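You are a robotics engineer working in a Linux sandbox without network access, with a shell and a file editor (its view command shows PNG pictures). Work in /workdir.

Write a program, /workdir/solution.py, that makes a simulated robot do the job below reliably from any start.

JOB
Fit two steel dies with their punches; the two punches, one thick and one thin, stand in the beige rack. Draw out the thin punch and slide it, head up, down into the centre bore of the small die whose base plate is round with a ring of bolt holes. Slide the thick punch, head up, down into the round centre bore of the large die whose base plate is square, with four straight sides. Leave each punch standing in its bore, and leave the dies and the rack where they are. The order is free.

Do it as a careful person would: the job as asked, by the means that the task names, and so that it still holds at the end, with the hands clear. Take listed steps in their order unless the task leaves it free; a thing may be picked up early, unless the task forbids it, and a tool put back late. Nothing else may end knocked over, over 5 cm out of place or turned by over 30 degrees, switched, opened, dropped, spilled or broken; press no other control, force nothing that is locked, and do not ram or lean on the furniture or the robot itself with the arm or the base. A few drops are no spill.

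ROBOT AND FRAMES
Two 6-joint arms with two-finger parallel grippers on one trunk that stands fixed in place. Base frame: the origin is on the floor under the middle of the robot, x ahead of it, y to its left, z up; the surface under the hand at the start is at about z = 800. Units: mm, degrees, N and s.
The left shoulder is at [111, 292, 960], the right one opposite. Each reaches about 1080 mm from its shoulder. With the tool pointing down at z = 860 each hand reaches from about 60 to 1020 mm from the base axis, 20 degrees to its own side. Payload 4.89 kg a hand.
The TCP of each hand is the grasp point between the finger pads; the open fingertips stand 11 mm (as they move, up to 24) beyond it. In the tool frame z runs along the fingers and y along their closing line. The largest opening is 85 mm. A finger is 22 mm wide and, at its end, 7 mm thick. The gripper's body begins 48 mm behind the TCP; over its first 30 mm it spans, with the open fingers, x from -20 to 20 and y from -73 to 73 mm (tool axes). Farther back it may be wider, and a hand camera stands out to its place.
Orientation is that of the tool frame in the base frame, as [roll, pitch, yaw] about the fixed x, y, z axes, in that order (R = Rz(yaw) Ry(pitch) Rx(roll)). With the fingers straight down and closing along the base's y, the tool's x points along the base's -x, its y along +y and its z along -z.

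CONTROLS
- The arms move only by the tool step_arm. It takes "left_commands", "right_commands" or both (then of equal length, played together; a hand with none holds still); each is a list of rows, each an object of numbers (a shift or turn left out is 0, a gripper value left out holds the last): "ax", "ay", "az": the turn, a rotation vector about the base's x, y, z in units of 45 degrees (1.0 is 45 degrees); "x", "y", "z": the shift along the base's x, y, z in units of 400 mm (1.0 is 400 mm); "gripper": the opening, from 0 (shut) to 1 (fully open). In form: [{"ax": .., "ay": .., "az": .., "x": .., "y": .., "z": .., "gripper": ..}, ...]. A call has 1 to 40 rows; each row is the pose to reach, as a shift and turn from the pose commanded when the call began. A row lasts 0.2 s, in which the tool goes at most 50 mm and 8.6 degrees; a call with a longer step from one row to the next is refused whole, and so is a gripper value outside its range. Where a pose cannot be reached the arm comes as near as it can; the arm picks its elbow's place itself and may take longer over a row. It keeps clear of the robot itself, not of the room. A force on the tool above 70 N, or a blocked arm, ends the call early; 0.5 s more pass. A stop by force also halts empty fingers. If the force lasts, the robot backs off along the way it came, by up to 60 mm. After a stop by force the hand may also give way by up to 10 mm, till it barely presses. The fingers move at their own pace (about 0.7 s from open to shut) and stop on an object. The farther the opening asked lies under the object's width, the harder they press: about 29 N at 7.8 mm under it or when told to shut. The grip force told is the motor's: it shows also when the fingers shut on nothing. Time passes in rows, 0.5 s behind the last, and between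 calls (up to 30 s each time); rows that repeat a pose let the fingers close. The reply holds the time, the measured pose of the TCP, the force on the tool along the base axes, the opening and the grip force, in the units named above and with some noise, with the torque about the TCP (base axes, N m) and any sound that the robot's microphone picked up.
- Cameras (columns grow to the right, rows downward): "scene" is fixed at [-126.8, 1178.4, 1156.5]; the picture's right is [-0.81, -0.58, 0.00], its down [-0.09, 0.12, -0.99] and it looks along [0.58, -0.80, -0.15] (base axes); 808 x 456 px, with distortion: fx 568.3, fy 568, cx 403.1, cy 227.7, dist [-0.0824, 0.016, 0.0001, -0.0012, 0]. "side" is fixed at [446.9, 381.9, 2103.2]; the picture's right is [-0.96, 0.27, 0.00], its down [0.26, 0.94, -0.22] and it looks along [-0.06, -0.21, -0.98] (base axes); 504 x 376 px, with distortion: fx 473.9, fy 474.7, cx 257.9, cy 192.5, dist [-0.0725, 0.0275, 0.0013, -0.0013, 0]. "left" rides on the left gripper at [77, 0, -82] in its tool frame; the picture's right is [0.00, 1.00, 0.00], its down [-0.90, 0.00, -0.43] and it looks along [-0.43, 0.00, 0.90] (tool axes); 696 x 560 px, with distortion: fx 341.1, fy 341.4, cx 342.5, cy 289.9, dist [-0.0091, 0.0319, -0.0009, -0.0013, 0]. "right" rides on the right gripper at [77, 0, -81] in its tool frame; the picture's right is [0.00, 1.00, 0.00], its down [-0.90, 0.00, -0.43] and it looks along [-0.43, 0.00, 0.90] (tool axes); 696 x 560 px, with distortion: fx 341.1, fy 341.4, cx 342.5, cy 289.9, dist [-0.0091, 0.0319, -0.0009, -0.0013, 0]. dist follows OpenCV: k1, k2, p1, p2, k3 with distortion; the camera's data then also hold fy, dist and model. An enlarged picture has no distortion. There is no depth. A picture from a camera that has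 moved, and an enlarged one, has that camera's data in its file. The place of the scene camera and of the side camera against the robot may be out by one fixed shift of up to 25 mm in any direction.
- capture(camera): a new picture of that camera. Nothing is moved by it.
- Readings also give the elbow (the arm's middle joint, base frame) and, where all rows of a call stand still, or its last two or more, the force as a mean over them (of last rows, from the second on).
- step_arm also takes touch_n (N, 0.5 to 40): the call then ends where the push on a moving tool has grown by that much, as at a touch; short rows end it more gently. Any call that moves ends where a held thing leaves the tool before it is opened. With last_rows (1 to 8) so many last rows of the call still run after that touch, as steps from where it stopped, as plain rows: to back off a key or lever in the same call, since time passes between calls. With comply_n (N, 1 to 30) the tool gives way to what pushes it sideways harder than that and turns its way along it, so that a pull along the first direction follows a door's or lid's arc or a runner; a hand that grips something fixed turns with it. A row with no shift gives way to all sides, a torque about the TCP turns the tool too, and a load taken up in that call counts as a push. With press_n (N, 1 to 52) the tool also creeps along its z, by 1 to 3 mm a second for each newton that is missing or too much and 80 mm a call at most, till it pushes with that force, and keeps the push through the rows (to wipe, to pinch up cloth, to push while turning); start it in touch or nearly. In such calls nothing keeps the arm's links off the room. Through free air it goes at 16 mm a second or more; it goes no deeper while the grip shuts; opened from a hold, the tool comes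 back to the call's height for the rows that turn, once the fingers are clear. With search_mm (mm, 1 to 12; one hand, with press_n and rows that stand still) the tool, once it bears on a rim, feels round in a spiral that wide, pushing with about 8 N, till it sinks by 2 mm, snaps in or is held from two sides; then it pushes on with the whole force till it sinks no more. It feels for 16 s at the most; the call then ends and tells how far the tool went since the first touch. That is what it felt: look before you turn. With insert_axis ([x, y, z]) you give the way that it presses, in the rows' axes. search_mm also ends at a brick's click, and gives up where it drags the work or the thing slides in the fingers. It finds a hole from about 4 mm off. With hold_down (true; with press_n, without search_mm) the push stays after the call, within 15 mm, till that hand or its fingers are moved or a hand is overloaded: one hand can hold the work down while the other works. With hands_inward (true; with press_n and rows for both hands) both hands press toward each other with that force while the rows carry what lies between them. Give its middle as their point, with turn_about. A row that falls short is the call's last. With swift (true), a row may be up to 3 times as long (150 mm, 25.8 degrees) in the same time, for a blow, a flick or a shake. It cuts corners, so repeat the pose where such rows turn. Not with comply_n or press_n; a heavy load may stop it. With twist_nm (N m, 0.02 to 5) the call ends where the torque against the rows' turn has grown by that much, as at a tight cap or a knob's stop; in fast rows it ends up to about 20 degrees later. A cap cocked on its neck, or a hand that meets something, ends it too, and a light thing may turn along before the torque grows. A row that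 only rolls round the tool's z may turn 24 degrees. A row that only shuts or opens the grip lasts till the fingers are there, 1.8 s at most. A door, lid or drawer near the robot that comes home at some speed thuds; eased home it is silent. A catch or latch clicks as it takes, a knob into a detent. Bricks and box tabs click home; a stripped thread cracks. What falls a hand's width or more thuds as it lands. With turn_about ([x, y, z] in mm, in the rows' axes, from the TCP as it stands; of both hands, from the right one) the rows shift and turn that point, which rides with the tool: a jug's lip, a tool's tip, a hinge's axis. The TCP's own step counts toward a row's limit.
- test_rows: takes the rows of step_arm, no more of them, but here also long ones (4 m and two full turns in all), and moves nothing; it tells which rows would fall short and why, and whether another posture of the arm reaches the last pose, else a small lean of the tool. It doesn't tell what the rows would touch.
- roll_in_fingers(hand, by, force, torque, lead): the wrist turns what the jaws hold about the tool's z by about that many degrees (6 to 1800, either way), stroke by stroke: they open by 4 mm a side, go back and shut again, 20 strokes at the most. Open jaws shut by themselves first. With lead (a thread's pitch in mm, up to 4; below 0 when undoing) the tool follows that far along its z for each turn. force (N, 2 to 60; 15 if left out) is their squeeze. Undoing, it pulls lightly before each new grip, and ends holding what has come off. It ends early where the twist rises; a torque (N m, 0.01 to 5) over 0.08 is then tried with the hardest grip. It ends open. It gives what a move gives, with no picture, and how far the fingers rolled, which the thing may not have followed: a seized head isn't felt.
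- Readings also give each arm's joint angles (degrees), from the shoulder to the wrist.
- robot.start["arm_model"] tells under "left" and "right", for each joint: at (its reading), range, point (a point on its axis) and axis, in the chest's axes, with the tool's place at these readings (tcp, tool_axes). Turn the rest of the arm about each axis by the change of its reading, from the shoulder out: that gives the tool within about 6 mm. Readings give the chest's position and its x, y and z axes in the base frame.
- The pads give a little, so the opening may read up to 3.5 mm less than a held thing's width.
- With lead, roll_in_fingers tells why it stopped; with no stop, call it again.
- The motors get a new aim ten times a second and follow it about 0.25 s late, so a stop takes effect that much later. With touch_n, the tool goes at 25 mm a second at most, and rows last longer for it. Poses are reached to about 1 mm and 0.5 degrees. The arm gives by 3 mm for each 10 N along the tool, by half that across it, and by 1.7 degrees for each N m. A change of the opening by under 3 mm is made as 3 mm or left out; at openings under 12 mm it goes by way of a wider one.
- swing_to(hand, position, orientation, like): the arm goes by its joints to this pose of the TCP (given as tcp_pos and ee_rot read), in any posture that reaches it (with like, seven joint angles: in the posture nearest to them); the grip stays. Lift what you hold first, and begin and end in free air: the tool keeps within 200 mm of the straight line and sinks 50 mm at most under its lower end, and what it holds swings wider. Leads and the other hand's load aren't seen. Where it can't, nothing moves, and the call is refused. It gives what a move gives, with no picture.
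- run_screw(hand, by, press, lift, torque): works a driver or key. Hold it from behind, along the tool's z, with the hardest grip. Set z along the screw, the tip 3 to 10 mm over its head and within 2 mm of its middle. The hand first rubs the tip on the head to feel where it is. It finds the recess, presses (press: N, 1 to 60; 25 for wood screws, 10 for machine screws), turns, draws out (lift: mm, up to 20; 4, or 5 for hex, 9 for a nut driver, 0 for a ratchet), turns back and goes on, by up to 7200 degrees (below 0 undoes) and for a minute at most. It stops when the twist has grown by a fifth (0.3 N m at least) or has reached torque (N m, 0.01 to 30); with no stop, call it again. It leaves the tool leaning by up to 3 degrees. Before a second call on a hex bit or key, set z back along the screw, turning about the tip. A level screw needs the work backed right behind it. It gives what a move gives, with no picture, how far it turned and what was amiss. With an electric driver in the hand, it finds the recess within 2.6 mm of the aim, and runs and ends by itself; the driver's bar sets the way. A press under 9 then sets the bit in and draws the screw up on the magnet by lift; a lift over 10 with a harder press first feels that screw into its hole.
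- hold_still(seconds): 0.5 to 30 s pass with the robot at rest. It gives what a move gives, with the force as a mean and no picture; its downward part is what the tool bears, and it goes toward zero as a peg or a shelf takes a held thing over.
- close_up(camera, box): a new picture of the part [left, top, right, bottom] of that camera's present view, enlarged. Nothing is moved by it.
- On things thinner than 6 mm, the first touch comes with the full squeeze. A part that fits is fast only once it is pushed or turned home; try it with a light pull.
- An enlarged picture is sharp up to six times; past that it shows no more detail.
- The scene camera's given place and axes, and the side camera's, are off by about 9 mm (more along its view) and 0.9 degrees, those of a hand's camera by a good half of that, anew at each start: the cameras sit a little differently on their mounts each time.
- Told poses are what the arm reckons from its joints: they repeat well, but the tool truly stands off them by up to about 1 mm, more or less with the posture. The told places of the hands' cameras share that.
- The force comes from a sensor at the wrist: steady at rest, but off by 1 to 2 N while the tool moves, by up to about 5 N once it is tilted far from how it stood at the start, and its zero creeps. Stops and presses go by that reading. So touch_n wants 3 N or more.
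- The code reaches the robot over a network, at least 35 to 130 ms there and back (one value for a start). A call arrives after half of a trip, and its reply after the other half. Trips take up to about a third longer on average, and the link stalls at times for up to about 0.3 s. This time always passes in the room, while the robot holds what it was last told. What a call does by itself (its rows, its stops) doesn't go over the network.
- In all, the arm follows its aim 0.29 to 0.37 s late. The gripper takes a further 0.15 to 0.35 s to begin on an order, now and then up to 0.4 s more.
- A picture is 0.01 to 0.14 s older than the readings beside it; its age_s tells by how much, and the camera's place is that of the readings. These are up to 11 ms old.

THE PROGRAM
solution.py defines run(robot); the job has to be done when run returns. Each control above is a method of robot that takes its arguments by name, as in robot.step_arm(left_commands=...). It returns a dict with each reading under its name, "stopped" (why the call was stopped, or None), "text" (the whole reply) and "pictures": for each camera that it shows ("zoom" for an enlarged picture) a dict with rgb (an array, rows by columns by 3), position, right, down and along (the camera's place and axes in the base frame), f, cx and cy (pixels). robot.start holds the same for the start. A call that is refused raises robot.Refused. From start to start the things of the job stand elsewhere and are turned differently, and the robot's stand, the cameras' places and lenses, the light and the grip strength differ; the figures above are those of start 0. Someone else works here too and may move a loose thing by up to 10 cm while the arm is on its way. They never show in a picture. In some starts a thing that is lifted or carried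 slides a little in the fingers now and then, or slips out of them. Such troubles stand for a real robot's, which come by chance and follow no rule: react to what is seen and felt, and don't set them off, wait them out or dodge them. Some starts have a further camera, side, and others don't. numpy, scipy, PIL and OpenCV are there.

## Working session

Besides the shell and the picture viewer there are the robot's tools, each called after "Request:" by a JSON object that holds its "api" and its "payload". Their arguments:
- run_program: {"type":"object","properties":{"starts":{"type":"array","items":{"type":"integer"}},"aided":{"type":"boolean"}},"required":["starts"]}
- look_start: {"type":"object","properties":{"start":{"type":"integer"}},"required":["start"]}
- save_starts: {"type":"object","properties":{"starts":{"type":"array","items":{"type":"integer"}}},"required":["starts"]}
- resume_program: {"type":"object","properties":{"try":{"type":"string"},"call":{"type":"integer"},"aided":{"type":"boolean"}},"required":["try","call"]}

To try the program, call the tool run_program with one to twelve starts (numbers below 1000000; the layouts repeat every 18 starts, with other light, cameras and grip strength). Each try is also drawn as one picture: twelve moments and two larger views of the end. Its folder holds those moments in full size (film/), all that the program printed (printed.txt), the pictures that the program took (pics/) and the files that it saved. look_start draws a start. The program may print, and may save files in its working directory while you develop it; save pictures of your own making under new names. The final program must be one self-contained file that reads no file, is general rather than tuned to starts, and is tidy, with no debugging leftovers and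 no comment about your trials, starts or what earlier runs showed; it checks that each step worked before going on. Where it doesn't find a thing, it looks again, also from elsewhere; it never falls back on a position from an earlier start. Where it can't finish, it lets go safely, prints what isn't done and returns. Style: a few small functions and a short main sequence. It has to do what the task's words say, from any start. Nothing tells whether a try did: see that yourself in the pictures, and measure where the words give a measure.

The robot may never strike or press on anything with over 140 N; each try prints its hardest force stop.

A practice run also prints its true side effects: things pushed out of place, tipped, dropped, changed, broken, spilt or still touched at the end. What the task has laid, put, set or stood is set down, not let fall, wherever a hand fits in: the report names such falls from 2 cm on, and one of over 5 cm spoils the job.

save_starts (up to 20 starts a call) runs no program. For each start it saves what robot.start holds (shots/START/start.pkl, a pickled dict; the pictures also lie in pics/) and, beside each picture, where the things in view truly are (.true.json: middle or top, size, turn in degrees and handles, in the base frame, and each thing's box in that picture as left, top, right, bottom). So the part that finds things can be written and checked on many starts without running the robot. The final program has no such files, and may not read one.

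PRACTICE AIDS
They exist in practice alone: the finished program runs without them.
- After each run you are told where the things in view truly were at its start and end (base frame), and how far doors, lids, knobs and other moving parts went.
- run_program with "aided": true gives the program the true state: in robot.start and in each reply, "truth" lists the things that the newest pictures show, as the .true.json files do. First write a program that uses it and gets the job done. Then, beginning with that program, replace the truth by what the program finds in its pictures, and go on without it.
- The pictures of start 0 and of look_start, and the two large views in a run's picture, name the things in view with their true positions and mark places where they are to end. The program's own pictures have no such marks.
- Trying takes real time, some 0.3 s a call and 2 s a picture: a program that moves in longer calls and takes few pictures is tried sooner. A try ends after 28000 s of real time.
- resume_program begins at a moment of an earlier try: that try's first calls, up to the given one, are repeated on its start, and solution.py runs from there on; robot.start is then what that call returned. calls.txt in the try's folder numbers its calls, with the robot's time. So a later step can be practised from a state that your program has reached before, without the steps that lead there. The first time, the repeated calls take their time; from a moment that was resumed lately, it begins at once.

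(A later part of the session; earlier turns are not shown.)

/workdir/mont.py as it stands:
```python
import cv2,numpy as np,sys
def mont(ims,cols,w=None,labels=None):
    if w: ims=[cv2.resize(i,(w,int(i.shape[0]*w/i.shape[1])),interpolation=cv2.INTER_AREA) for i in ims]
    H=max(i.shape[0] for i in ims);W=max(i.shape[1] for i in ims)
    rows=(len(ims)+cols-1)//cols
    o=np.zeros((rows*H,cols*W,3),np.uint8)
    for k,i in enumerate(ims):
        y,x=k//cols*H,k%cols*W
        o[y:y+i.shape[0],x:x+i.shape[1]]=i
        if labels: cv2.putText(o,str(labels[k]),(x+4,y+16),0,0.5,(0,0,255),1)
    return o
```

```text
truly, at the start (base frame, mm): thin punch middle [462.0, -180.0, 853.0], turned -90.0 degrees; 19b-110 die bore top [420.0, 115.0, 800.0], turned 20.0 degrees; thick punch middle [498.0, -180.0, 853.0], turned -90.0 degrees; 19b-410 die bore top [608.0, 122.0, 800.0], turned 116.0 degrees; square-flanged die middle [596.0, 115.0, 828.0], turned 114.0 degrees; punch rack middle [480.0, -180.0, 818.0], turned -90.0 degrees; round-flanged die middle [417.0, 125.0, 822.0], turned 15.0 degrees; field meter middle [492.0, -370.0, 816.0], turned -90.0 degrees; small parts tray middle [585.0, -180.0, 810.0], turned -90.0 degrees; field meter's power key middle [430.0, -416.0, 832.0], slid to -0.0 (shut 0.0, open 2.0); small hex key middle [664.0, -375.0, 809.0], turned -90.0 degrees; hex die insert middle [762.0, 235.0, 806.0], turned -90.0 degrees; large hex-bored die middle [782.0, 86.0, 828.0], turned -92.0 degrees; stub punch bag middle [724.0, 10.0, 837.0], turned -90.0 degrees; large hex die lock screw middle [827.0, 218.0, 844.0], turned to 0.0 degrees (shut 0.0, open 360.0); large hex die middle [827.0, 218.0, 831.0], turned -93.0 degrees
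truly, at the end (base frame, mm): thin punch middle [420.0, 115.0, 847.0], turned -90.0 degrees; 19b-110 die bore top [420.0, 115.0, 800.0], turned 20.0 degrees; thick punch middle [608.0, 122.0, 847.0], turned -88.0 degrees; 19b-410 die bore top [608.0, 122.0, 800.0], turned 116.0 degrees; square-flanged die middle [596.0, 115.0, 828.0], turned 114.0 degrees; large hex-bored die middle [782.0, 86.0, 828.0], turned -92.0 degrees; stub punch bag middle [724.0, 10.0, 837.0], turned -90.0 degrees; round-flanged die middle [417.0, 125.0, 822.0], turned 15.0 degrees; hex die insert middle [762.0, 235.0, 806.0], turned -90.0 degrees; large hex die lock screw middle [827.0, 218.0, 844.0], turned to 0.0 degrees (shut 0.0, open 360.0); large hex die middle [827.0, 218.0, 831.0], turned -93.0 degrees; labelled insert pack middle [808.0, 9.0, 824.0], turned -90.0 degrees; large hex-bored die middle [862.0, 90.0, 828.0], turned -92.0 degrees; punch blank bag middle [839.0, -57.0, 840.0], turned -90.0 degrees; field meter's power key middle [430.0, -416.0, 832.0], slid to -0.0 (shut 0.0, open 2.0); stepped die bag middle [887.0, -53.0, 855.0], turned -90.0 degrees
truly, parts that move: field meter's power key slides from 0 (shut) to 2 (open) mm: -0 at the start, -0 to -0 on the way, -0 at the end; large hex die lock screw turns from 0 (shut) to 360 (open) degrees: 0 at the start, 0 to 0 on the way, 0 at the end
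 122.  887.8] -> [608.6, 121.7, 927.5] [179.8, 0.1, 180.0] F [0.0, 0.4, 0.8] T [0.01, 0.0, 0.01] w 12.0 36.4 t 53.8 stopped in row 4 (left hand): the force on the tool changed by as much as was asked; the commanded pose now lies on the row's line, as far along as the tool got []
time: 53.8
left_tcp_pos: [608.6, 121.7, 927.5]
left_ee_rot: [179.8, 0.1, 180.0]
left_ft_force: [0.0, 0.4, 0.8]
left_torque: [0.01, 0.0, 0.01]
left_width: 12.0
left_grip_force: 36.4
left_joint angles: [16.2, 22.6, 0.0, 95.3, 117.9, 90.2, 16.2]
left_elbow: [214.8, 368.0, 1352.0]
right_tcp_pos: [379.8, -459.9, 1169.3]
right_ee_rot: [180.0, 0.0, 180.0]
right_ft_force: [-0.1, 0.6, -0.3]
right_torque: [-0.09, -0.02, 0.0]
right_width: 85.2
right_grip_force: 0.1
right_joint angles: [-31.7, -26.9, 0.0, 106.2, 79.3, 90.0, -31.7]
right_elbow: [-100.0, -313.0, 1338.8]
left joints allow a turn about the tool's z of: [190.0, -160.0]
chest position: [-0.0, 0.1, 959.9]
chest axes: [[1.0, 0.0, 0.0], [0.0, 1.0, 0.0], [0.0, 0.0, 1.0]]
stopped in row 4 (left hand): the force on the tool changed by as much as was asked; the commanded pose now lies on the row's line, as far along as the tool got
time: 59.7
left_tcp_pos: [607.9, 121.6, 880.0]
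left_ee_rot: [-180.0, 0.1, -180.0]
left_ft_force: [-0.1, 0.1, 1.8]
left_mean force: [-0.08, 0.52, 3.95]
left_torque: [-0.01, -0.06, 0.01]
left_width: 12.0
left_grip_force: 36.3
left_joint angles: [16.2, 25.8, 0.0, 98.5, 124.3, 90.0, 16.2]
left_elbow: [236.0, 362.1, 1343.0]
right_tcp_pos: [379.8, -460.0, 1169.3]
right_ee_rot: [180.0, 0.0, 180.0]
right_ft_force: [-0.2, 0.5, 0.0]
right_mean force: [-0.23, 0.5, -0.07]
right_torque: [-0.06, -0.04, 0.0]
right_width: 85.2
right_grip_force: 0.0
right_joint angles: [-31.7, -26.9, 0.0, 106.2, 79.3, 90.0, -31.7]
right_elbow: [-100.0, -313.0, 1338.8]
left joints allow a turn about the tool's z of: [190.0, -150.0]
the left tool went since the first touch: [-0.5, -0.4, -47.2]
chest position: [-0.0, 0.1, 959.9]
chest axes: [[1.0, 0.0, 0.0], [0.0, 1.0, 0.0], [0.0, 0.0, 1.0]]
stopped in row 3 (left hand): it sank and bears again, or is held from two sides; the commanded pose is now the measured one
move left None -> [607.9, 121.6, 880.0] [-180.0, 0.1, -180.0] F [0.1, 0.1, 0.8] T [0.02, 0.02, -0.01] w 40.8 0.1 t 62.2 None []
move left [ 608.  122. 1000.] -> [607.3, 122.4, 1000.4] [-180.0, 0.1, -180.0] F [0.0, 0.0, -0.8] T [0.01, 0.0, -0.01] w 40.8 0.0 t 63.8 None []
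   TRUTH done  | thick punch [608.0, 122.0, 847.0] yaw -88.0 tilt 0

start 11: the program ran to its end; ended at 55 s after 31 calls; force stops 0; side effects: none; picture: runs/004_start11/film.png
truly, at the start (base frame, mm): thin punch middle [412.0, -80.0, 853.0], turned -90.0 degrees; 19b-110 die bore top [402.0, 284.0, 800.0], turned 25.0 degrees; thick punch middle [448.0, -80.0, 853.0], turned -90.0 degrees; 19b-410 die bore top [570.0, 360.0, 800.0], turned -68.0 degrees; punch rack middle [430.0, -80.0, 818.0], turned -90.0 degrees; square-flanged die middle [583.0, 366.0, 828.0], turned -69.0 degrees; small parts tray middle [535.0, -80.0, 810.0], turned -90.0 degrees; large hex die lock screw middle [777.0, 318.0, 844.0], turned to 0.0 degrees (shut 0.0, open 360.0); hex die insert middle [712.0, 335.0, 806.0], turned -90.0 degrees; large hex die middle [777.0, 318.0, 831.0], turned -93.0 degrees; small hex-bored die middle [844.0, 474.0, 822.0], turned -96.0 degrees; stub punch bag middle [674.0, 110.0, 837.0], turned -90.0 degrees; field meter middle [442.0, -270.0, 816.0], turned -90.0 degrees; small hex key middle [614.0, -275.0, 809.0], turned -90.0 degrees; small round-bored die middle [903.0, 473.0, 822.0], turned -96.0 degrees; punch blank bag middle [789.0, 43.0, 840.0], turned -90.0 degrees
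truly, at the end (base frame, mm): thin punch middle [402.0, 284.0, 847.0], turned -90.0 degrees; 19b-110 die bore top [402.0, 284.0, 800.0], turned 25.0 degrees; thick punch middle [570.0, 359.0, 847.0], turned -80.0 degrees; square-flanged die middle [583.0, 366.0, 828.0], turned -69.0 degrees; hex die insert middle [712.0, 335.0, 806.0], turned -90.0 degrees; round-flanged die middle [399.0, 293.0, 822.0], turned 20.0 degrees; large hex die lock screw middle [777.0, 318.0, 844.0], turned to 0.0 degrees (shut 0.0, open 360.0); large hex die middle [777.0, 318.0, 831.0], turned -93.0 degrees; large hex-bored die middle [732.0, 186.0, 828.0], turned -92.0 degrees; large hex-bored die middle [812.0, 190.0, 828.0], turned -92.0 degrees; small hex-bored die middle [844.0, 474.0, 822.0], turned -96.0 degrees; stub punch bag middle [674.0, 110.0, 837.0], turned -90.0 degrees; marker pen middle [884.0, 321.0, 805.0], turned -48.0 degrees; field meter's power key middle [380.0, -316.0, 832.0], slid to -0.0 (shut 0.0, open 2.0); labelled insert pack middle [758.0, 109.0, 824.0], turned -90.0 degrees; small round-bored die middle [903.0, 473.0, 822.0], turned -96.0 degrees
truly, parts that move: large hex die lock screw turns from 0 (shut) to 360 (open) degrees: 0 at the start, 0 to 0 on the way, 0 at the end; field meter's power key slides from 0 (shut) to 2 (open) mm: -0 at the start, -0 to -0 on the way, -0 at the end
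.9, 284.0, 984.8] [-179.9, -0.1, -180.0] F [-0.5, 0.0, 0.2] T [0.02, -0.09, 0.0] w 9.2 28.3 t 21.8 None []
   TRUTH above die  | thin punch [402.0, 284.0, 963.0] yaw -90.0 tilt 0
   OFFSET [  0.1   0.  -21.8]
move left [402.  284.  919.3] -> [402.4, 284.1, 920.4] [179.8, 0.0, -180.0] F [0.1, -0.2, -0.1] T [0.04, 0.03, 0.01] w 9.2 28.6 t 23.1 None []
move left [402.  284.  873.3] -> [402.1, 284.3, 873.0] [179.7, 0.0, -180.0] F [-0.4, -0.6, -0.2] T [0.08, -0.09, 0.01] w 9.2 28.1 t 25.9 None []
move left None -> [402.1, 284.3, 873.0] [-179.8, -0.1, -180.0] F [-0.3, -0.4, 0.6] T [0.06, -0.04, 0.01] w 40.3 0.0 t 28.4 None []
move left [ 402.  284. 1000.] -> [401.8, 284.0, 999.2] [179.8, -0.1, -180.0] F [0.2, 0.1, -0.2] T [-0.01, 0.0, -0.01] w 40.3 0.0 t 29.9 None []
   TRUTH done  | thin punch [402.0, 284.0, 847.0] yaw -90.0 tilt 0
move left [ 448.  -80. 1000.] -> [448.0, -81.1, 999.7] [179.7, -0.1, -180.0] F [-0.2, 0.2, -0.3] T [-0.03, -0.02, 0.01] w 40.3 0.1 t 32.6 None []
   TRUTH above rack 
move left [448. -80. 875.] -> [448.3, -79.5, 875.2] [-179.8, 0.2, 180.0] F [-0.3, -0.6, 0.8] T [0.09, -0.02, 0.0] w 40.3 0.0 t 38.5 None []
move left None -> [448.3, -79.6, 875.2] [-179.8, 0.1, 180.0] F [-0.4, -0.5, 1.1] T [0.07, -0.05, 0.0] w 11.8 28.7 t 41.1 None []
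move left [448. -80. 915.] -> [447.9, -79.2, 915.1] [-179.8, 0.1, 180.0] F [0.0, -0.4, -1.3] T [0.06, -0.01, -0.01] w 11.8 28.6 t 42.8 None []
move left [448. -80. 985.] -> [447.8, -80.8, 985.8] [179.7, -0.1, 180.0] F [-0.2, -0.5, -0.8] T [0.07, -0.04, -0.02] w 11.8 28.3 t 44.0 None []
   TRUTH lifted  | thick punch [448.0, -81.0, 964.0] yaw -90.0 tilt 0
move left [570. 360. 985.] -> [570.1, 361.0, 985.0] [-179.8, 0.0, 180.0] F [0.3, -0.3, -1.0] T [0.02, 0.03, 0.0] w 11.8 28.7 t 47.1 None []
   TRUTH above die  | thick punch [570.0, 361.0, 961.0] yaw -87.0 tilt 0
   OFFSET [ -0.1   0.  -24. ]
move left [570.  360.  933.5] -> [570.0, 359.7, 933.2] [-179.8, 0.0, 180.0] F [0.1, -0.5, -0.6] T [0.07, 0.0, 0.0] w 11.8 28.5 t 48.4 None []
move left [570.  360.  887.5] -> [570.3, 359.6, 887.4] [179.7, 0.1, -180.0] F [-0.5, 0.1, -0.3] T [-0.01, -0.08, 0.0] w 11.8 28.8 t 51.3 None []
move left None -> [570.3, 359.6, 887.4] [179.7, 0.1, -180.0] F [0.3, 0.3, 0.3] T [-0.04, 0.03, -0.01] w 39.6 0.0 t 53.7 None []
move left [ 570.  360. 1000.] -> [569.8, 359.6, 999.9] [-180.0, 0.0, 180.0] F [0.4, -0.4, -0.8] T [0.06, 0.05, 0.0] w 39.6 0.1 t 55.2 None []
   TRUTH done  | thick punch [570.0, 359.0, 847.0] yaw -80.0 tilt 0

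start 12: the program ran to its end; ended at 54 s after 31 calls; force stops 0; side effects: none; picture: runs/004_start12/film.png
truly, at the start (base frame, mm): thin punch middle [462.0, -130.0, 853.0], turned -90.0 degrees; 19b-110 die bore top [546.0, 87.0, 800.0], turned -10.0 degrees; thick punch middle [498.0, -130.0, 853.0], turned -90.0 degrees; square-flanged die middle [609.0, 336.0, 828.0], turned 41.0 degrees; punch rack middle [480.0, -130.0, 818.0], turned -90.0 degrees; small parts tray middle [585.0, -130.0, 810.0], turned -90.0 degrees; field meter middle [492.0, -320.0, 816.0], turned -90.0 degrees; small hex key middle [664.0, -325.0, 809.0], turned -90.0 degrees; field meter's power key middle [430.0, -366.0, 832.0], slid to -0.0 (shut 0.0, open 2.0); round-flanged die middle [549.0, 97.0, 822.0], turned -16.0 degrees; hex die insert middle [762.0, 285.0, 806.0], turned -90.0 degrees; large hex die lock screw middle [827.0, 268.0, 844.0], turned to 0.0 degrees (shut 0.0, open 360.0); stub punch bag middle [724.0, 60.0, 837.0], turned -90.0 degrees; large hex die middle [827.0, 268.0, 831.0], turned -93.0 degrees; large hex-bored die middle [782.0, 136.0, 828.0], turned -92.0 degrees; large hex key middle [778.0, -405.0, 812.0], turned -90.0 degrees
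truly, at the end (base frame, mm): thin punch middle [546.0, 87.0, 847.0], turned -95.0 degrees; 19b-110 die bore top [546.0, 87.0, 800.0], turned -10.0 degrees; thick punch middle [619.0, 326.0, 847.0], turned -89.0 degrees; square-flanged die middle [609.0, 336.0, 828.0], turned 41.0 degrees; hex die insert middle [762.0, 285.0, 806.0], turned -90.0 degrees; large hex die lock screw middle [827.0, 268.0, 844.0], turned to 0.0 degrees (shut 0.0, open 360.0); large hex die middle [827.0, 268.0, 831.0], turned -93.0 degrees; round-flanged die middle [549.0, 97.0, 822.0], turned -16.0 degrees; large hex-bored die middle [782.0, 136.0, 828.0], turned -92.0 degrees; small hex-bored die middle [894.0, 424.0, 822.0], turned -96.0 degrees; large hex-bored die middle [862.0, 140.0, 828.0], turned -92.0 degrees; field meter's power key middle [430.0, -366.0, 832.0], slid to -0.0 (shut 0.0, open 2.0); stub punch bag middle [724.0, 60.0, 837.0], turned -90.0 degrees; marker pen middle [934.0, 271.0, 805.0], turned -48.0 degrees; labelled insert pack middle [808.0, 59.0, 824.0], turned -90.0 degrees; small round-bored die middle [953.0, 423.0, 822.0], turned -96.0 degrees
truly, parts that move: field meter's power key slides from 0 (shut) to 2 (open) mm: -0 at the start, -0 to -0 on the way, -0 at the end; large hex die lock screw turns from 0 (shut) to 360 (open) degrees: 0 at the start, 0 to 0 on the way, 0 at the end; carbide insert slides from 0 (shut) to 10 (open) mm: 0 at the start, 0 to 0 on the way, 0 at the end
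0.02, -0.01] w 9.2 36.2 t 20.8 None []
   TRUTH above die  | thin punch [545.0, 86.0, 961.0] yaw -90.0 tilt 0 | 19b-410 die bore [619.0, 326.0, 800.0] yaw 43.0 tilt None
   OFFSET [ -0.4  -0.3 -23.5]
move left [546.  87. 921.] -> [546.3, 87.3, 921.4] [-179.9, 0.0, -179.9] F [0.5, -0.3, -0.3] T [0.07, 0.07, 0.0] w 9.2 36.4 t 22.2 None []
move left [546.  87. 875.] -> [546.5, 87.1, 875.1] [-179.9, 0.0, -179.9] F [-0.3, -0.1, -0.8] T [0.03, -0.04, 0.0] w 9.2 36.1 t 25.1 None []
move left None -> [546.5, 87.0, 875.1] [179.7, 0.2, -179.9] F [0.0, 0.0, -0.2] T [0.02, 0.0, 0.0] w 40.5 0.1 t 27.6 None []
move left [ 546.   87. 1000.] -> [545.7, 87.0, 999.5] [-179.9, -0.1, -179.9] F [0.2, 0.3, -0.2] T [-0.03, 0.03, -0.02] w 40.5 0.1 t 29.0 None []
   TRUTH done  | thin punch [546.0, 87.0, 847.0] yaw -95.0 tilt 0
move left [ 498. -130. 1000.] -> [497.8, -130.5, 999.9] [-180.0, -0.1, 179.7] F [-0.1, 0.8, -0.2] T [-0.08, -0.02, -0.01] w 40.5 0.0 t 31.0 None []
   TRUTH above rack 
move left [ 498. -130.  875.] -> [498.6, -129.8, 875.7] [-179.9, -0.1, -179.8] F [0.2, 0.2, 0.2] T [-0.01, 0.04, -0.03] w 40.5 0.0 t 37.0 None []
move left None -> [498.5, -129.8, 875.7] [-179.9, -0.1, -179.8] F [-0.1, 0.1, 0.2] T [0.0, 0.01, -0.02] w 12.0 36.7 t 39.7 None []
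move left [ 498. -130.  915.] -> [497.6, -129.8, 914.7] [179.8, 0.1, 179.8] F [0.2, 0.1, -0.7] T [0.01, 0.01, -0.01] w 12.0 35.9 t 41.4 None []
move left [ 498. -130.  985.] -> [498.1, -129.7, 984.7] [179.8, 0.0, 179.8] F [-0.2, -0.1, -1.5] T [0.05, -0.05, -0.02] w 12.0 36.2 t 42.6 None []
   TRUTH lifted  | thick punch [498.0, -130.0, 961.0] yaw -90.0 tilt 0
move left [619. 326. 985.] -> [618.2, 325.8, 985.1] [-179.8, -0.1, -179.7] F [0.3, -0.7, -0.6] T [0.11, 0.07, -0.02] w 12.0 36.4 t 45.8 None []
   TRUTH above die  | thick punch [618.0, 325.0, 961.0] yaw -90.0 tilt 0
   OFFSET [ -0.2  -0.8 -24.1]
move left [619.  326.  933.6] -> [620.3, 326.0, 933.6] [-179.8, 0.0, 179.8] F [-0.1, 0.0, -1.3] T [0.02, 0.01, 0.0] w 12.0 36.6 t 47.2 None []
move left [619.  326.  887.6] -> [618.5, 325.8, 887.8] [179.9, 0.0, -179.9] F [-0.1, 0.8, -0.9] T [-0.11, -0.02, 0.0] w 12.0 36.5 t 50.1 None []
move left None -> [618.5, 325.8, 887.8] [179.9, 0.0, -179.9] F [-0.7, 0.4, 0.0] T [-0.04, -0.09, -0.01] w 40.8 0.0 t 52.6 None []
move left [ 619.  326. 1000.] -> [618.5, 326.0, 1000.2] [179.9, 0.0, -179.9] F [0.0, 0.6, -0.8] T [-0.05, 0.0, -0.01] w 40.8 0.1 t 54.1 None []
   TRUTH done  | thick punch [619.0, 326.0, 847.0] yaw -89.0 tilt 0
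```

```bash
cd /workdir; for s in 1 2 3 4 5 6 7 8 9 10 11 12; do echo $s $(grep OFFSET runs/004_start$s/printed.txt); done; ls runs/004_start1 runs/004_start1/pics | head -40; python3 -c "
from mont import *
import glob
L=[sorted(glob.glob(f'runs/004_start{s}/pics/*left.png'))[1] for s in range(1,13)]
cv2.imwrite('view/a.png',mont([cv2.imread(n) for n in L],4,500,[l[9:] for l in L]))
"
```

```text
1 OFFSET [ -0.3 0.5 -22. ] OFFSET [ 0.8 0.2 -24. ]
2 OFFSET [ 0.1 0. -22.4] OFFSET [ -0.3 -0.5 -22.1]
3 OFFSET [ -0.6 -0.4 -22. ] OFFSET [ -0.4 -0.1 -22.1]
4 OFFSET [ -0.8 0. -24.4] OFFSET [ -0.7 -0.4 -24.8]
5 OFFSET [ -0.4 -0.3 -21.6] OFFSET [ 0.3 0.1 -21.8]
6 OFFSET [ -0.6 0. -21.3] OFFSET [ 0.1 -0.3 -23.7]
7 OFFSET [ 0.4 -0.1 -21.5] OFFSET [ -0.2 0.1 -21.5]
8 OFFSET [ -0.3 -0.2 -21.7] OFFSET [ -0.6 0.3 -20.4]
9 OFFSET [ -0.4 0.5 -21.5] OFFSET [ -1.3 0.4 -21.6]
10 OFFSET [ 0.2 0. -23.7] OFFSET [ 0.2 0.1 -24.3]
11 OFFSET [ 0.1 0. -21.8] OFFSET [ -0.1 0. -24. ]
12 OFFSET [ -0.4 -0.3 -23.5] OFFSET [ -0.2 -0.8 -24.1]
runs/004_start1:
calls.txt
film
film.png
log.pkl
pics
printed.txt
solution.py

runs/004_start1/pics:
000_left.json
000_left.png
000_right.json
000_right.png
000_scene.json
000_scene.png
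000_side.json
000_side.png
003_left.json
003_left.png
006_left.json
006_left.png
013_left.json
013_left.png
015_left.json
015_left.png
022_left.json
022_left.png
025_left.json
025_left.png
032_left.json
032_left.png
034_left.json
034_left.png
040_left.json
040_left.png
```

View /workdir/view/a.png

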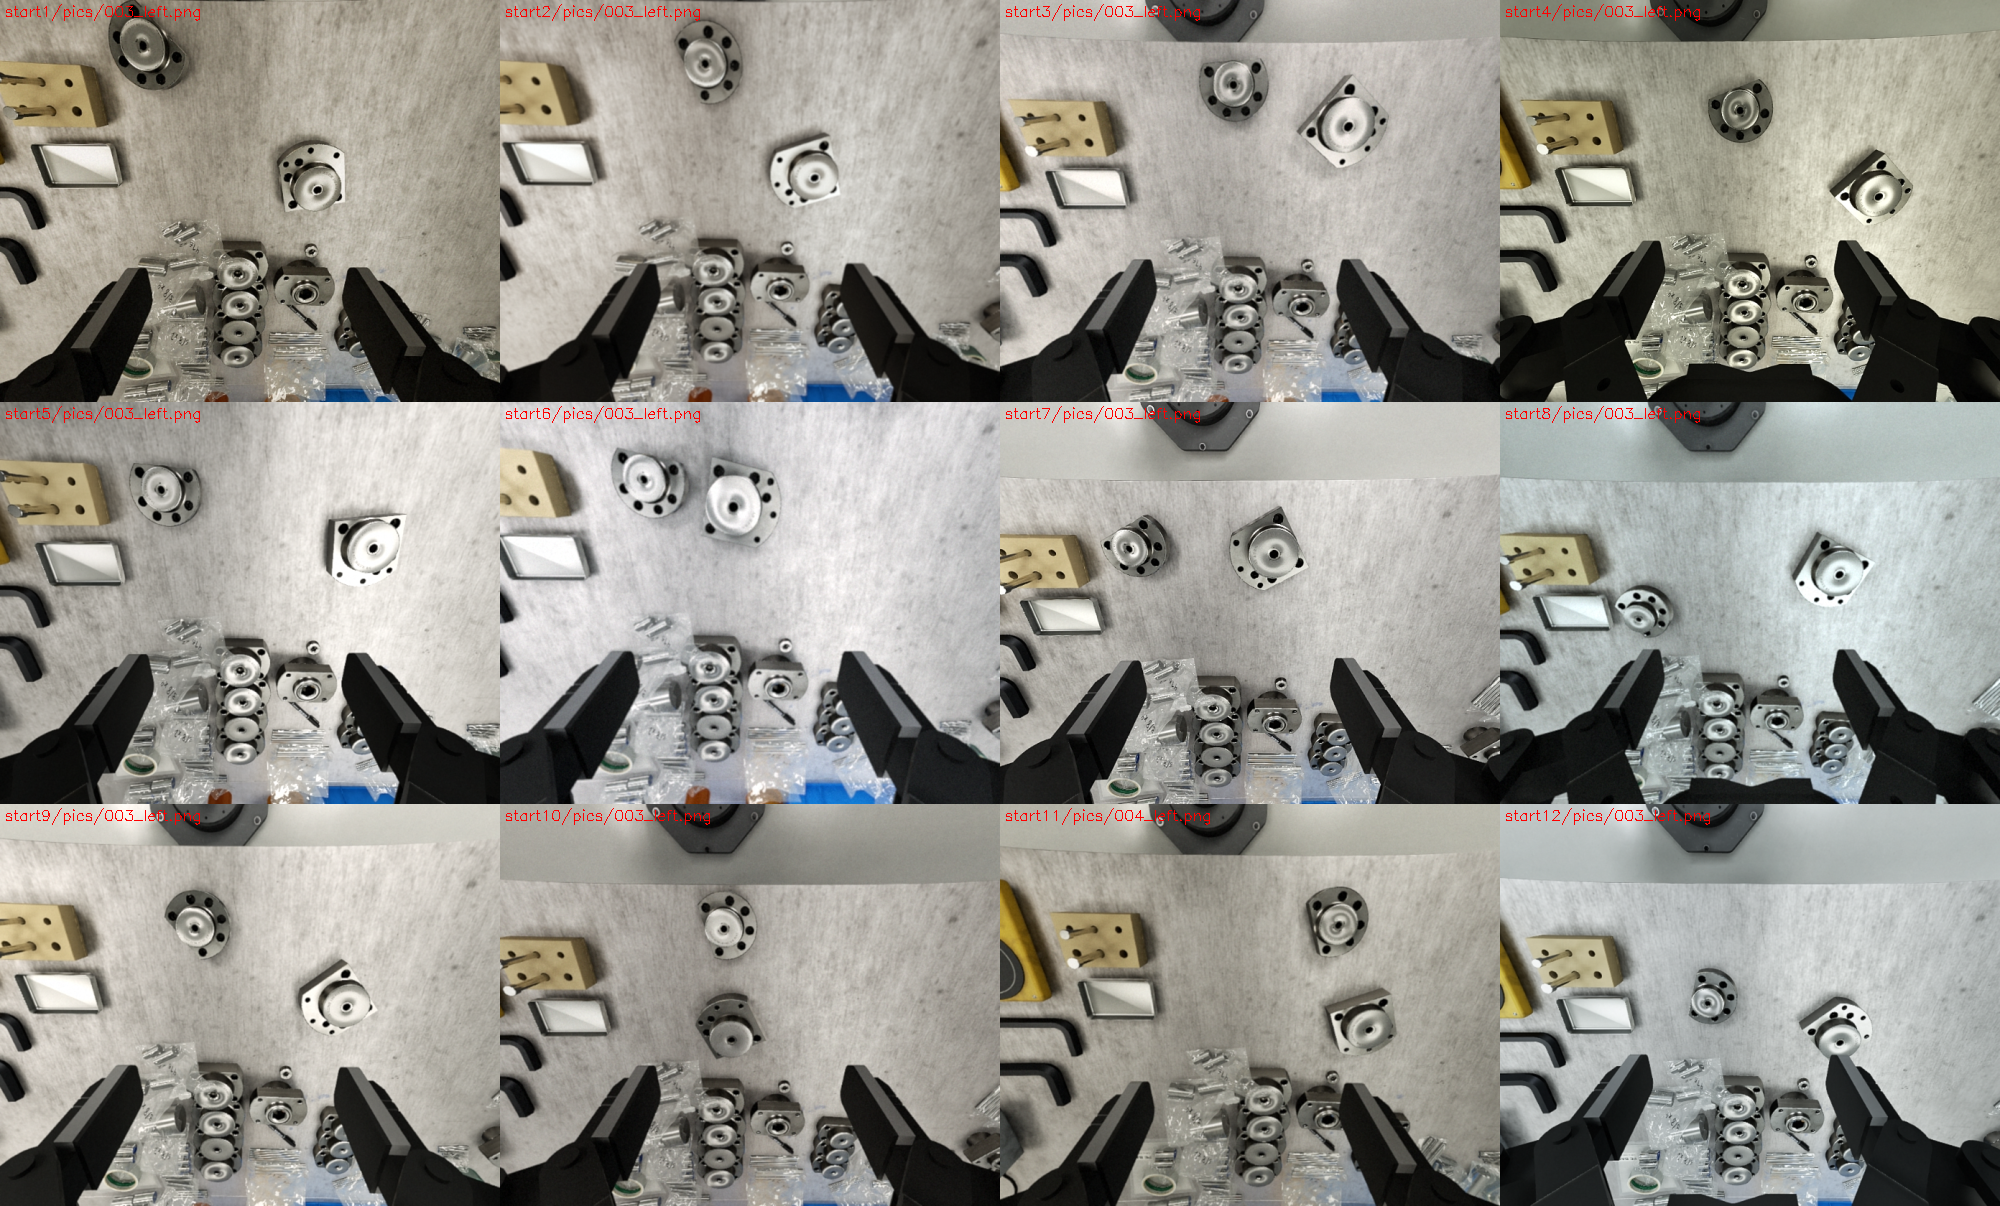

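```bash
cd /workdir; cat > lib1.py <<'E'
import numpy as np, cv2, pickle
from scipy.spatial.transform import Rotation as Rot
DOWN=Rot.from_euler('xyz',[180,0,180],degrees=True)
def yawed(a,tilt=0,side=0): return Rot.from_euler('z',a,degrees=True)*Rot.from_euler('y',tilt,degrees=True)*Rot.from_euler('x',side,degrees=True)*DOWN
LOGF=open('log.txt','w')
def log(*a): print(*a,file=LOGF,flush=True)
class R:
    def __init__(s,robot):
        s.r=robot; s.last=robot.start; s.aim={h:s.pose(h) for h in('left','right')}; s.pics=[]; s.T={}
        s.upd(robot.start)
    def upd(s,rep):
        for t in rep.get('truth',[]): s.T[t['name']]=t
    def pose(s,h='left'): return np.array(s.last[h+'_tcp_pos'],float),Rot.from_euler('xyz',s.last[h+'_ee_rot'],degrees=True)
    def move(s,p=None,rot=None,h='left',step=45,g=None,hold=1,**kw):
        p0,r0=s.aim[h]
        p=p0 if p is None else np.array(p,float); rot=r0 if rot is None else rot
        d=p-p0; w=np.degrees((rot*r0.inv()).as_rotvec())
        n=max(1,int(np.ceil(max(np.linalg.norm(d)/step,np.linalg.norm(w)/8))))
        out=[]
        for k in list(range(1,n+1))+[n]*hold:
            t=k/n
            row=dict(zip('xyz',map(float,d*t/400)));row.update(zip(('ax','ay','az'),map(float,w*t/45)))
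            if g is not None: row['gripper']=g/85
            out.append(row)
        l=s.last=s.r.step_arm(**{h+'_commands':out},**kw)
        s.aim[h]=s.pose(h) if l['stopped'] else (p,rot)
        log('move',h,np.round(p,1),'err',np.round(s.pose(h)[0]-p,1),np.round(np.degrees((s.pose(h)[1]*rot.inv()).as_rotvec()),1),'F',l[h+'_ft_force'],'w',l[h+'_width'],l[h+'_grip_force'],'t',l['time'],l['stopped'])
        return l
    def keep(s,tag,rep,pic):
        s.upd(rep); q=dict(pic); q['rgb']=cv2.imencode('.png',pic['rgb'])[1]
        s.pics.append(dict(tag=tag,pic=q,T=dict(s.T),tcp=s.last['left_tcp_pos'],rot=s.last['left_ee_rot'])); s.lastpic=pic; return pic
    def cap(s,tag,c='left'):
        r=s.r.capture(camera=c); return s.keep(tag,r,r['pictures'][c])
    def zoom(s,tag,P,half):
        p,rot=s.pose(); K=s.r.start['pictures']['left']
        r0=Rot.from_euler('xyz',s.r.start['left_ee_rot'],degrees=True); p0=np.array(s.r.start['left_tcp_pos'])
        Q=p0+r0.apply(rot.inv().apply(np.array(P)-p))
        u,v=proj(K,Q); hw=half*696/560
        u=np.clip(u,hw,696-hw);v=np.clip(v,half,560-half)
        r=s.r.close_up(camera='left',box=[int(u-hw),int(v-half),int(u+hw),int(v+half)]); return s.keep(tag,r,r['pictures']['zoom'])
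    def save(s): pickle.dump(s.pics,open('pics.pkl','wb'))
def proj(pic,P):
    d=np.asarray(P,float)-pic['position']
    z=d@pic['along']
    return np.stack([pic['cx']+pic['f']*(d@pic['right'])/z,pic['cy']+pic['f']*(d@pic['down'])/z],-1)
E
cat lib1.py > solution.py; cat >> solution.py <<'E'
def run(robot):
    r=R(robot); T=r.T
    r.move([380,-460,1170],DOWN,h='right')
    r.move([400,280,1170],DOWN); r.cap('survey')
    r.move([400,-40,1170],DOWN); r.cap('survey')
    for bn,z in(('19b-410 die bore',856),('19b-110 die bore',844)):
        B=np.array(T[bn]['top']);B[2]=z
        r.move(B+[77,0,130],DOWN); r.zoom('top'+bn[4],B,125)
    for yaw,tilt,side,off in((0,0,0,(0,0,100)),(0,0,0,(60,0,100)),(70,0,0,(0,0,100)),(-70,0,0,(0,0,100)),(0,25,0,(-20,0,110)),(0,-25,0,(0,0,110)),(0,0,25,(0,0,110)),(0,0,-25,(0,0,110)),(0,0,0,(0,60,120)),(0,0,0,(0,0,200))):
        rot=yawed(yaw,tilt,side)
        r.move(B-rot.apply([off[0],off[1],off[2]])*1.0 if False else B+rot.apply([-off[0],off[1],-off[2]]),rot); r.zoom('cal',B,50)
    for pn,bn,z in(('thin punch','19b-110 die bore',844),('thick punch','19b-410 die bore',856)):
        gz=875
        C=np.array(T['punch rack']['centre']);P=np.array(T[pn]['centre'])
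        r.move([C[0]+77,C[1],980],DOWN,g=40); r.zoom('rack',C+[0,0,18],130)
        r.move([P[0]+77,P[1],945],DOWN); r.zoom('head',P+[0,0,48],50)
        r.move([P[0],P[1],935],DOWN); r.cap('pregrip')
        r.move([P[0],P[1],gz],DOWN,step=25,touch_n=10)
        r.move(None,None,g=0,hold=4)
        r.move([P[0],P[1],gz+40],DOWN,step=10)
        r.move([P[0],P[1],gz+115],DOWN); r.zoom('lifted',[P[0],P[1],gz+115-55],50)
        B=np.array(T[bn]['top']);B[2]=z
        r.move([B[0],B[1],gz+115],DOWN); r.cap('overdie')
        L=70.5
        r.move([B[0],B[1],z+L+32],DOWN); r.zoom('hover',B+[0,0,30],50)
        r.move([B[0],B[1],z+L+5],DOWN)
        r.move([B[0],B[1],z+L-12],DOWN,step=5,touch_n=6)
        if r.last['stopped']: 
            r.last=robot.step_arm(left_commands=[{}]*3,press_n=10,search_mm=3); r.aim['left']=r.pose(); log('search',r.last['stopped'])
        r.cap('in')
        r.move([B[0],B[1],z+26],DOWN,step=5,touch_n=6)
        r.move(None,None,g=40,hold=3)
        r.move([B[0],B[1],980],DOWN); r.zoom('done',B+[0,0,20],110)
        r.move([B[0]+77,B[1],945],DOWN); r.zoom('donetop',B+[0,0,20],110)
    r.save()
E
```

```text
(no output)
```

Request:
{"api": "run_program", "payload": {"starts": [13,14,15,16,17,24], "aided": true}}

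```text
start 13: the program ran to its end; ended at 91 s after 77 calls; force stops 0; side effects: none; picture: runs/005_start13/film.png
truly, at the start (base frame, mm): thin punch middle [412.0, -130.0, 853.0], turned -90.0 degrees; 19b-110 die bore top [529.0, 93.0, 800.0], turned -67.0 degrees; thick punch middle [448.0, -130.0, 853.0], turned -90.0 degrees; 19b-410 die bore top [520.0, 285.0, 800.0], turned 153.0 degrees; square-flanged die middle [514.0, 272.0, 828.0], turned 152.0 degrees; small parts tray middle [535.0, -130.0, 810.0], turned -90.0 degrees; round-flanged die middle [539.0, 96.0, 822.0], turned -72.0 degrees; punch rack middle [430.0, -130.0, 818.0], turned -90.0 degrees; small hex key middle [614.0, -325.0, 809.0], turned -90.0 degrees; field meter middle [442.0, -320.0, 816.0], turned -90.0 degrees; field meter's power key middle [380.0, -366.0, 832.0], slid to -0.0 (shut 0.0, open 2.0); large hex-bored die middle [732.0, 136.0, 828.0], turned -92.0 degrees; hex die insert middle [712.0, 285.0, 806.0], turned -90.0 degrees; stub punch bag middle [674.0, 60.0, 837.0], turned -90.0 degrees; large hex die lock screw middle [777.0, 268.0, 844.0], turned to 0.0 degrees (shut 0.0, open 360.0); large hex die middle [777.0, 268.0, 831.0], turned -93.0 degrees
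truly, at the end (base frame, mm): thin punch middle [530.0, 93.0, 847.0], turned -90.0 degrees; 19b-110 die bore top [529.0, 93.0, 800.0], turned -67.0 degrees; thick punch middle [520.0, 285.0, 847.0], turned -81.0 degrees; 19b-410 die bore top [520.0, 285.0, 800.0], turned 153.0 degrees; square-flanged die middle [514.0, 272.0, 828.0], turned 152.0 degrees; hex die insert middle [712.0, 285.0, 806.0], turned -90.0 degrees; large hex die lock screw middle [777.0, 268.0, 844.0], turned to 0.0 degrees (shut 0.0, open 360.0); large hex die middle [777.0, 268.0, 831.0], turned -93.0 degrees; large hex-bored die middle [732.0, 136.0, 828.0], turned -92.0 degrees; round-flanged die middle [539.0, 96.0, 822.0], turned -72.0 degrees; large hex-bored die middle [812.0, 140.0, 828.0], turned -92.0 degrees; stub punch bag middle [674.0, 60.0, 837.0], turned -90.0 degrees; small hex-bored die middle [844.0, 424.0, 822.0], turned -96.0 degrees; labelled insert pack middle [758.0, 59.0, 824.0], turned -90.0 degrees; marker pen middle [884.0, 271.0, 805.0], turned -48.0 degrees; field meter's power key middle [380.0, -366.0, 832.0], slid to -0.0 (shut 0.0, open 2.0)
truly, parts that move: field meter's power key slides from 0 (shut) to 2 (open) mm: -0 at the start, -0 to -0 on the way, -0 at the end; large hex die lock screw turns from 0 (shut) to 360 (open) degrees: 0 at the start, 0 to 0 on the way, 0 at the end

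start 14: the program crashed; ended at 8 s after 5 calls; force stops 0; side effects: none; picture: runs/005_start14/film.png
truly, at the start (base frame, mm): thin punch middle [412.0, -180.0, 853.0], turned -90.0 degrees; 19b-110 die bore top [375.0, 56.0, 800.0], turned 127.0 degrees; thick punch middle [448.0, -180.0, 853.0], turned -90.0 degrees; large hex die lock screw middle [777.0, 218.0, 844.0], turned to 0.0 degrees (shut 0.0, open 360.0); large hex die middle [777.0, 218.0, 831.0], turned -93.0 degrees; hex die insert middle [712.0, 235.0, 806.0], turned -90.0 degrees; small hex key middle [614.0, -375.0, 809.0], turned -90.0 degrees; large hex-bored die middle [732.0, 86.0, 828.0], turned -92.0 degrees; large hex key middle [728.0, -455.0, 812.0], turned -90.0 degrees; large hex-bored die middle [812.0, 90.0, 828.0], turned -92.0 degrees; small hex-bored die middle [844.0, 374.0, 822.0], turned -96.0 degrees; marker pen middle [884.0, 221.0, 805.0], turned -48.0 degrees; small parts tray middle [535.0, -180.0, 810.0], turned -90.0 degrees; field meter middle [442.0, -370.0, 816.0], turned -90.0 degrees; small round-bored die middle [903.0, 373.0, 822.0], turned -96.0 degrees; marker cap middle [926.0, 261.0, 805.0], turned -48.0 degrees
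truly, at the end (base frame, mm): thin punch middle [412.0, -180.0, 853.0], turned -90.0 degrees; 19b-110 die bore top [375.0, 56.0, 800.0], turned 127.0 degrees; thick punch middle [448.0, -180.0, 853.0], turned -90.0 degrees; field meter's power key middle [380.0, -416.0, 832.0], slid to -0.0 (shut 0.0, open 2.0); round-flanged die middle [366.0, 51.0, 822.0], turned 121.0 degrees; field meter middle [442.0, -370.0, 816.0], turned -90.0 degrees; punch rack middle [430.0, -180.0, 818.0], turned -90.0 degrees; small parts tray middle [535.0, -180.0, 810.0], turned -90.0 degrees; small hex key middle [614.0, -375.0, 809.0], turned -90.0 degrees; square-flanged die middle [361.0, 221.0, 828.0], turned -177.0 degrees; stub punch bag middle [674.0, 10.0, 837.0], turned -90.0 degrees
truly, parts that move: large hex die lock screw turns from 0 (shut) to 360 (open) degrees: 0 at the start, 0 to 0 on the way, 0 at the end; field meter's power key slides from 0 (shut) to 2 (open) mm: -0 at the start, -0 to -0 on the way, -0 at the end
Traceback (most recent call last):
  File "solution.py", line 52, in run
    B=np.array(T[bn]['top']);B[2]=z
               ~^^^^
KeyError: '19b-410 die bore'

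start 15: the program crashed; ended at 7 s after 5 calls; force stops 0; side effects: none; picture: runs/005_start15/film.png
truly, at the start (base frame, mm): thin punch middle [462.0, -180.0, 853.0], turned -90.0 degrees; 19b-110 die bore top [425.0, -6.0, 800.0], turned 93.0 degrees; thick punch middle [498.0, -180.0, 853.0], turned -90.0 degrees; square-flanged die middle [606.0, 130.0, 828.0], turned 81.0 degrees; field meter middle [492.0, -370.0, 816.0], turned -90.0 degrees; small hex key middle [665.0, -375.0, 809.0], turned -90.0 degrees; field meter's power key middle [430.0, -416.0, 832.0], slid to -0.0 (shut 0.0, open 2.0); round-flanged die middle [415.0, -6.0, 822.0], turned 88.0 degrees; large hex key middle [778.0, -455.0, 812.0], turned -90.0 degrees; large hex-bored die middle [782.0, 86.0, 828.0], turned -92.0 degrees; stub punch bag middle [724.0, 10.0, 837.0], turned -90.0 degrees; hex die insert middle [762.0, 235.0, 806.0], turned -90.0 degrees; small parts tray middle [585.0, -180.0, 810.0], turned -90.0 degrees; punch rack middle [480.0, -180.0, 818.0], turned -90.0 degrees; large hex die lock screw middle [827.0, 218.0, 844.0], turned to 0.0 degrees (shut 0.0, open 360.0); large hex die middle [827.0, 218.0, 831.0], turned -93.0 degrees
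truly, at the end (base frame, mm): thin punch middle [462.0, -180.0, 853.0], turned -90.0 degrees; 19b-110 die bore top [425.0, -6.0, 800.0], turned 93.0 degrees; thick punch middle [498.0, -180.0, 853.0], turned -90.0 degrees; field meter's power key middle [430.0, -416.0, 832.0], slid to -0.0 (shut 0.0, open 2.0); round-flanged die middle [415.0, -6.0, 822.0], turned 88.0 degrees; field meter middle [492.0, -370.0, 816.0], turned -90.0 degrees; punch rack middle [480.0, -180.0, 818.0], turned -90.0 degrees; small parts tray middle [585.0, -180.0, 810.0], turned -90.0 degrees; square-flanged die middle [606.0, 130.0, 828.0], turned 81.0 degrees
truly, parts that move: field meter's power key slides from 0 (shut) to 2 (open) mm: -0 at the start, -0 to -0 on the way, -0 at the end; large hex die lock screw turns from 0 (shut) to 360 (open) degrees: 0 at the start, 0 to 0 on the way, 0 at the end
Traceback (most recent call last):
  File "solution.py", line 52, in run
    B=np.array(T[bn]['top']);B[2]=z
               ~^^^^
KeyError: '19b-410 die bore'

start 16: the program ran to its end; ended at 92 s after 77 calls; force stops 0; side effects: none; picture: runs/005_start16/film.png
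truly, at the start (base frame, mm): thin punch middle [362.0, -130.0, 853.0], turned -90.0 degrees; 19b-110 die bore top [338.0, 105.0, 800.0], turned 36.0 degrees; thick punch middle [398.0, -130.0, 853.0], turned -90.0 degrees; square-flanged die middle [476.0, 308.0, 828.0], turned -46.0 degrees; small parts tray middle [485.0, -130.0, 810.0], turned -90.0 degrees; small hex key middle [564.0, -325.0, 809.0], turned -90.0 degrees; punch blank bag middle [739.0, -7.0, 840.0], turned -90.0 degrees; stub punch bag middle [624.0, 60.0, 837.0], turned -90.0 degrees; large hex key middle [678.0, -405.0, 812.0], turned -90.0 degrees; stepped die bag middle [787.0, -3.0, 855.0], turned -90.0 degrees; punch rack middle [380.0, -130.0, 818.0], turned -90.0 degrees; hex die insert middle [662.0, 285.0, 806.0], turned -90.0 degrees; labelled insert pack middle [708.0, 59.0, 824.0], turned -90.0 degrees; large hex die lock screw middle [727.0, 268.0, 844.0], turned to 0.0 degrees (shut 0.0, open 360.0); field meter middle [392.0, -320.0, 816.0], turned -90.0 degrees; large hex die middle [727.0, 268.0, 831.0], turned -93.0 degrees
truly, at the end (base frame, mm): thin punch middle [338.0, 105.0, 847.0], turned -90.0 degrees; 19b-110 die bore top [338.0, 105.0, 800.0], turned 36.0 degrees; thick punch middle [467.0, 297.0, 847.0], turned -90.0 degrees; square-flanged die middle [476.0, 308.0, 828.0], turned -46.0 degrees; hex die insert middle [662.0, 285.0, 806.0], turned -90.0 degrees; large hex die lock screw middle [727.0, 268.0, 844.0], turned to 0.0 degrees (shut 0.0, open 360.0); large hex die middle [727.0, 268.0, 831.0], turned -93.0 degrees; large hex-bored die middle [682.0, 136.0, 828.0], turned -92.0 degrees; large hex-bored die middle [762.0, 140.0, 828.0], turned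 -92.0 degrees; stub punch bag middle [624.0, 60.0, 837.0], turned -90.0 degrees; small hex-bored die middle [794.0, 424.0, 822.0], turned -96.0 degrees; round-flanged die middle [333.0, 114.0, 822.0], turned 30.0 degrees; labelled insert pack middle [708.0, 59.0, 824.0], turned -90.0 degrees; field meter's power key middle [330.0, -366.0, 832.0], slid to -0.0 (shut 0.0, open 2.0); small round-bored die middle [853.0, 423.0, 822.0], turned -96.0 degrees; large round-bored die middle [842.0, 136.0, 828.0], turned -92.0 degrees
truly, parts that move: large hex die lock screw turns from 0 (shut) to 360 (open) degrees: 0 at the start, 0 to 0 on the way, 0 at the end; field meter's power key slides from 0 (shut) to 2 (open) mm: -0 at the start, -0 to -0 on the way, -0 at the end

start 17: the program ran to its end; ended at 90 s after 78 calls; force stops 0; side effects: none; picture: runs/005_start17/film.png
truly, at the start (base frame, mm): thin punch middle [462.0, -180.0, 853.0], turned -90.0 degrees; 19b-110 die bore top [607.0, -48.0, 800.0], turned -17.0 degrees; thick punch middle [498.0, -180.0, 853.0], turned -90.0 degrees; 19b-410 die bore top [539.0, 146.0, 800.0], turned 166.0 degrees; square-flanged die middle [536.0, 132.0, 828.0], turned 165.0 degrees; field meter middle [492.0, -370.0, 816.0], turned -90.0 degrees; small hex key middle [664.0, -375.0, 809.0], turned -90.0 degrees; field meter's power key middle [430.0, -416.0, 832.0], slid to -0.0 (shut 0.0, open 2.0); small parts tray middle [585.0, -180.0, 810.0], turned -90.0 degrees; punch rack middle [480.0, -180.0, 818.0], turned -90.0 degrees; hex die insert middle [762.0, 235.0, 806.0], turned -90.0 degrees; large hex key middle [778.0, -455.0, 812.0], turned -90.0 degrees; large hex die lock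 screw middle [827.0, 218.0, 844.0], turned to 0.0 degrees (shut 0.0, open 360.0); large hex-bored die middle [782.0, 86.0, 828.0], turned -92.0 degrees; large hex die middle [827.0, 218.0, 831.0], turned -93.0 degrees; round-flanged die middle [611.0, -39.0, 822.0], turned -23.0 degrees
truly, at the end (base frame, mm): thin punch middle [607.0, -48.0, 847.0], turned -90.0 degrees; 19b-110 die bore top [607.0, -48.0, 800.0], turned -17.0 degrees; thick punch middle [539.0, 146.0, 847.0], turned -90.0 degrees; 19b-410 die bore top [539.0, 146.0, 800.0], turned 166.0 degrees; square-flanged die middle [536.0, 132.0, 828.0], turned 165.0 degrees; large hex-bored die middle [782.0, 86.0, 828.0], turned -92.0 degrees; hex die insert middle [762.0, 235.0, 806.0], turned -90.0 degrees; round-flanged die middle [611.0, -39.0, 822.0], turned -23.0 degrees; stub punch bag middle [724.0, 10.0, 837.0], turned -90.0 degrees; large hex die lock screw middle [827.0, 218.0, 844.0], turned to 0.0 degrees (shut 0.0, open 360.0); large hex die middle [827.0, 218.0, 831.0], turned -93.0 degrees; labelled insert pack middle [808.0, 9.0, 824.0], turned -90.0 degrees; large hex-bored die middle [862.0, 90.0, 828.0], turned -92.0 degrees; punch blank bag middle [839.0, -57.0, 840.0], turned -90.0 degrees; stepped die bag middle [887.0, -53.0, 855.0], turned -90.0 degrees; field meter's power key middle [430.0, -416.0, 832.0], slid to -0.0 (shut 0.0, open 2.0)
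truly, parts that move: field meter's power key slides from 0 (shut) to 2 (open) mm: -0 at the start, -0 to -0 on the way, -0 at the end; large hex die lock screw turns from 0 (shut) to 360 (open) degrees: 0 at the start, 0 to 0 on the way, 0 at the end

start 24: the program ran to its end; ended at 89 s after 77 calls; force stops 0; side effects: none; picture: runs/005_start24/film.png
truly, at the start (base frame, mm): thin punch middle [362.0, -180.0, 853.0], turned -90.0 degrees; 19b-110 die bore top [369.0, 16.0, 800.0], turned -95.0 degrees; thick punch middle [398.0, -180.0, 853.0], turned -90.0 degrees; 19b-410 die bore top [402.0, 137.0, 800.0], turned -11.0 degrees; small parts tray middle [485.0, -180.0, 810.0], turned -90.0 degrees; small hex key middle [564.0, -375.0, 809.0], turned -90.0 degrees; punch rack middle [380.0, -180.0, 818.0], turned -90.0 degrees; field meter middle [392.0, -370.0, 816.0], turned -90.0 degrees; large hex-bored die middle [682.0, 86.0, 828.0], turned -92.0 degrees; square-flanged die middle [404.0, 151.0, 828.0], turned -12.0 degrees; stub punch bag middle [624.0, 10.0, 837.0], turned -90.0 degrees; large hex die lock screw middle [727.0, 218.0, 844.0], turned to 0.0 degrees (shut 0.0, open 360.0); hex die insert middle [662.0, 235.0, 806.0], turned -90.0 degrees; large hex die middle [727.0, 218.0, 831.0], turned -93.0 degrees; field meter's power key middle [330.0, -416.0, 832.0], slid to -0.0 (shut 0.0, open 2.0); round-flanged die middle [379.0, 14.0, 822.0], turned -101.0 degrees
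truly, at the end (base frame, mm): thin punch middle [369.0, 16.0, 847.0], turned -90.0 degrees; 19b-110 die bore top [369.0, 16.0, 800.0], turned -95.0 degrees; thick punch middle [402.0, 137.0, 847.0], turned -89.0 degrees; square-flanged die middle [404.0, 151.0, 828.0], turned -12.0 degrees; round-flanged die middle [379.0, 14.0, 822.0], turned -101.0 degrees; large hex-bored die middle [682.0, 86.0, 828.0], turned -92.0 degrees; stub punch bag middle [624.0, 10.0, 837.0], turned -90.0 degrees; hex die insert middle [662.0, 235.0, 806.0], turned -90.0 degrees; large hex die middle [727.0, 218.0, 831.0], turned -93.0 degrees; labelled insert pack middle [708.0, 9.0, 824.0], turned -90.0 degrees; large hex-bored die middle [762.0, 90.0, 828.0], turned -92.0 degrees; punch blank bag middle [739.0, -57.0, 840.0], turned -90.0 degrees; field meter's power key middle [330.0, -416.0, 832.0], slid to -0.0 (shut 0.0, open 2.0); small parts tray middle [485.0, -180.0, 810.0], turned -90.0 degrees; punch rack middle [380.0, -180.0, 818.0], turned -90.0 degrees; field meter middle [392.0, -370.0, 816.0], turned -90.0 degrees
truly, parts that move: large hex die lock screw turns from 0 (shut) to 360 (open) degrees: 0 at the start, 0 to 0 on the way, 0 at the end; field meter's power key slides from 0 (shut) to 2 (open) mm: -0 at the start, -0 to -0 on the way, -0 at the end
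```

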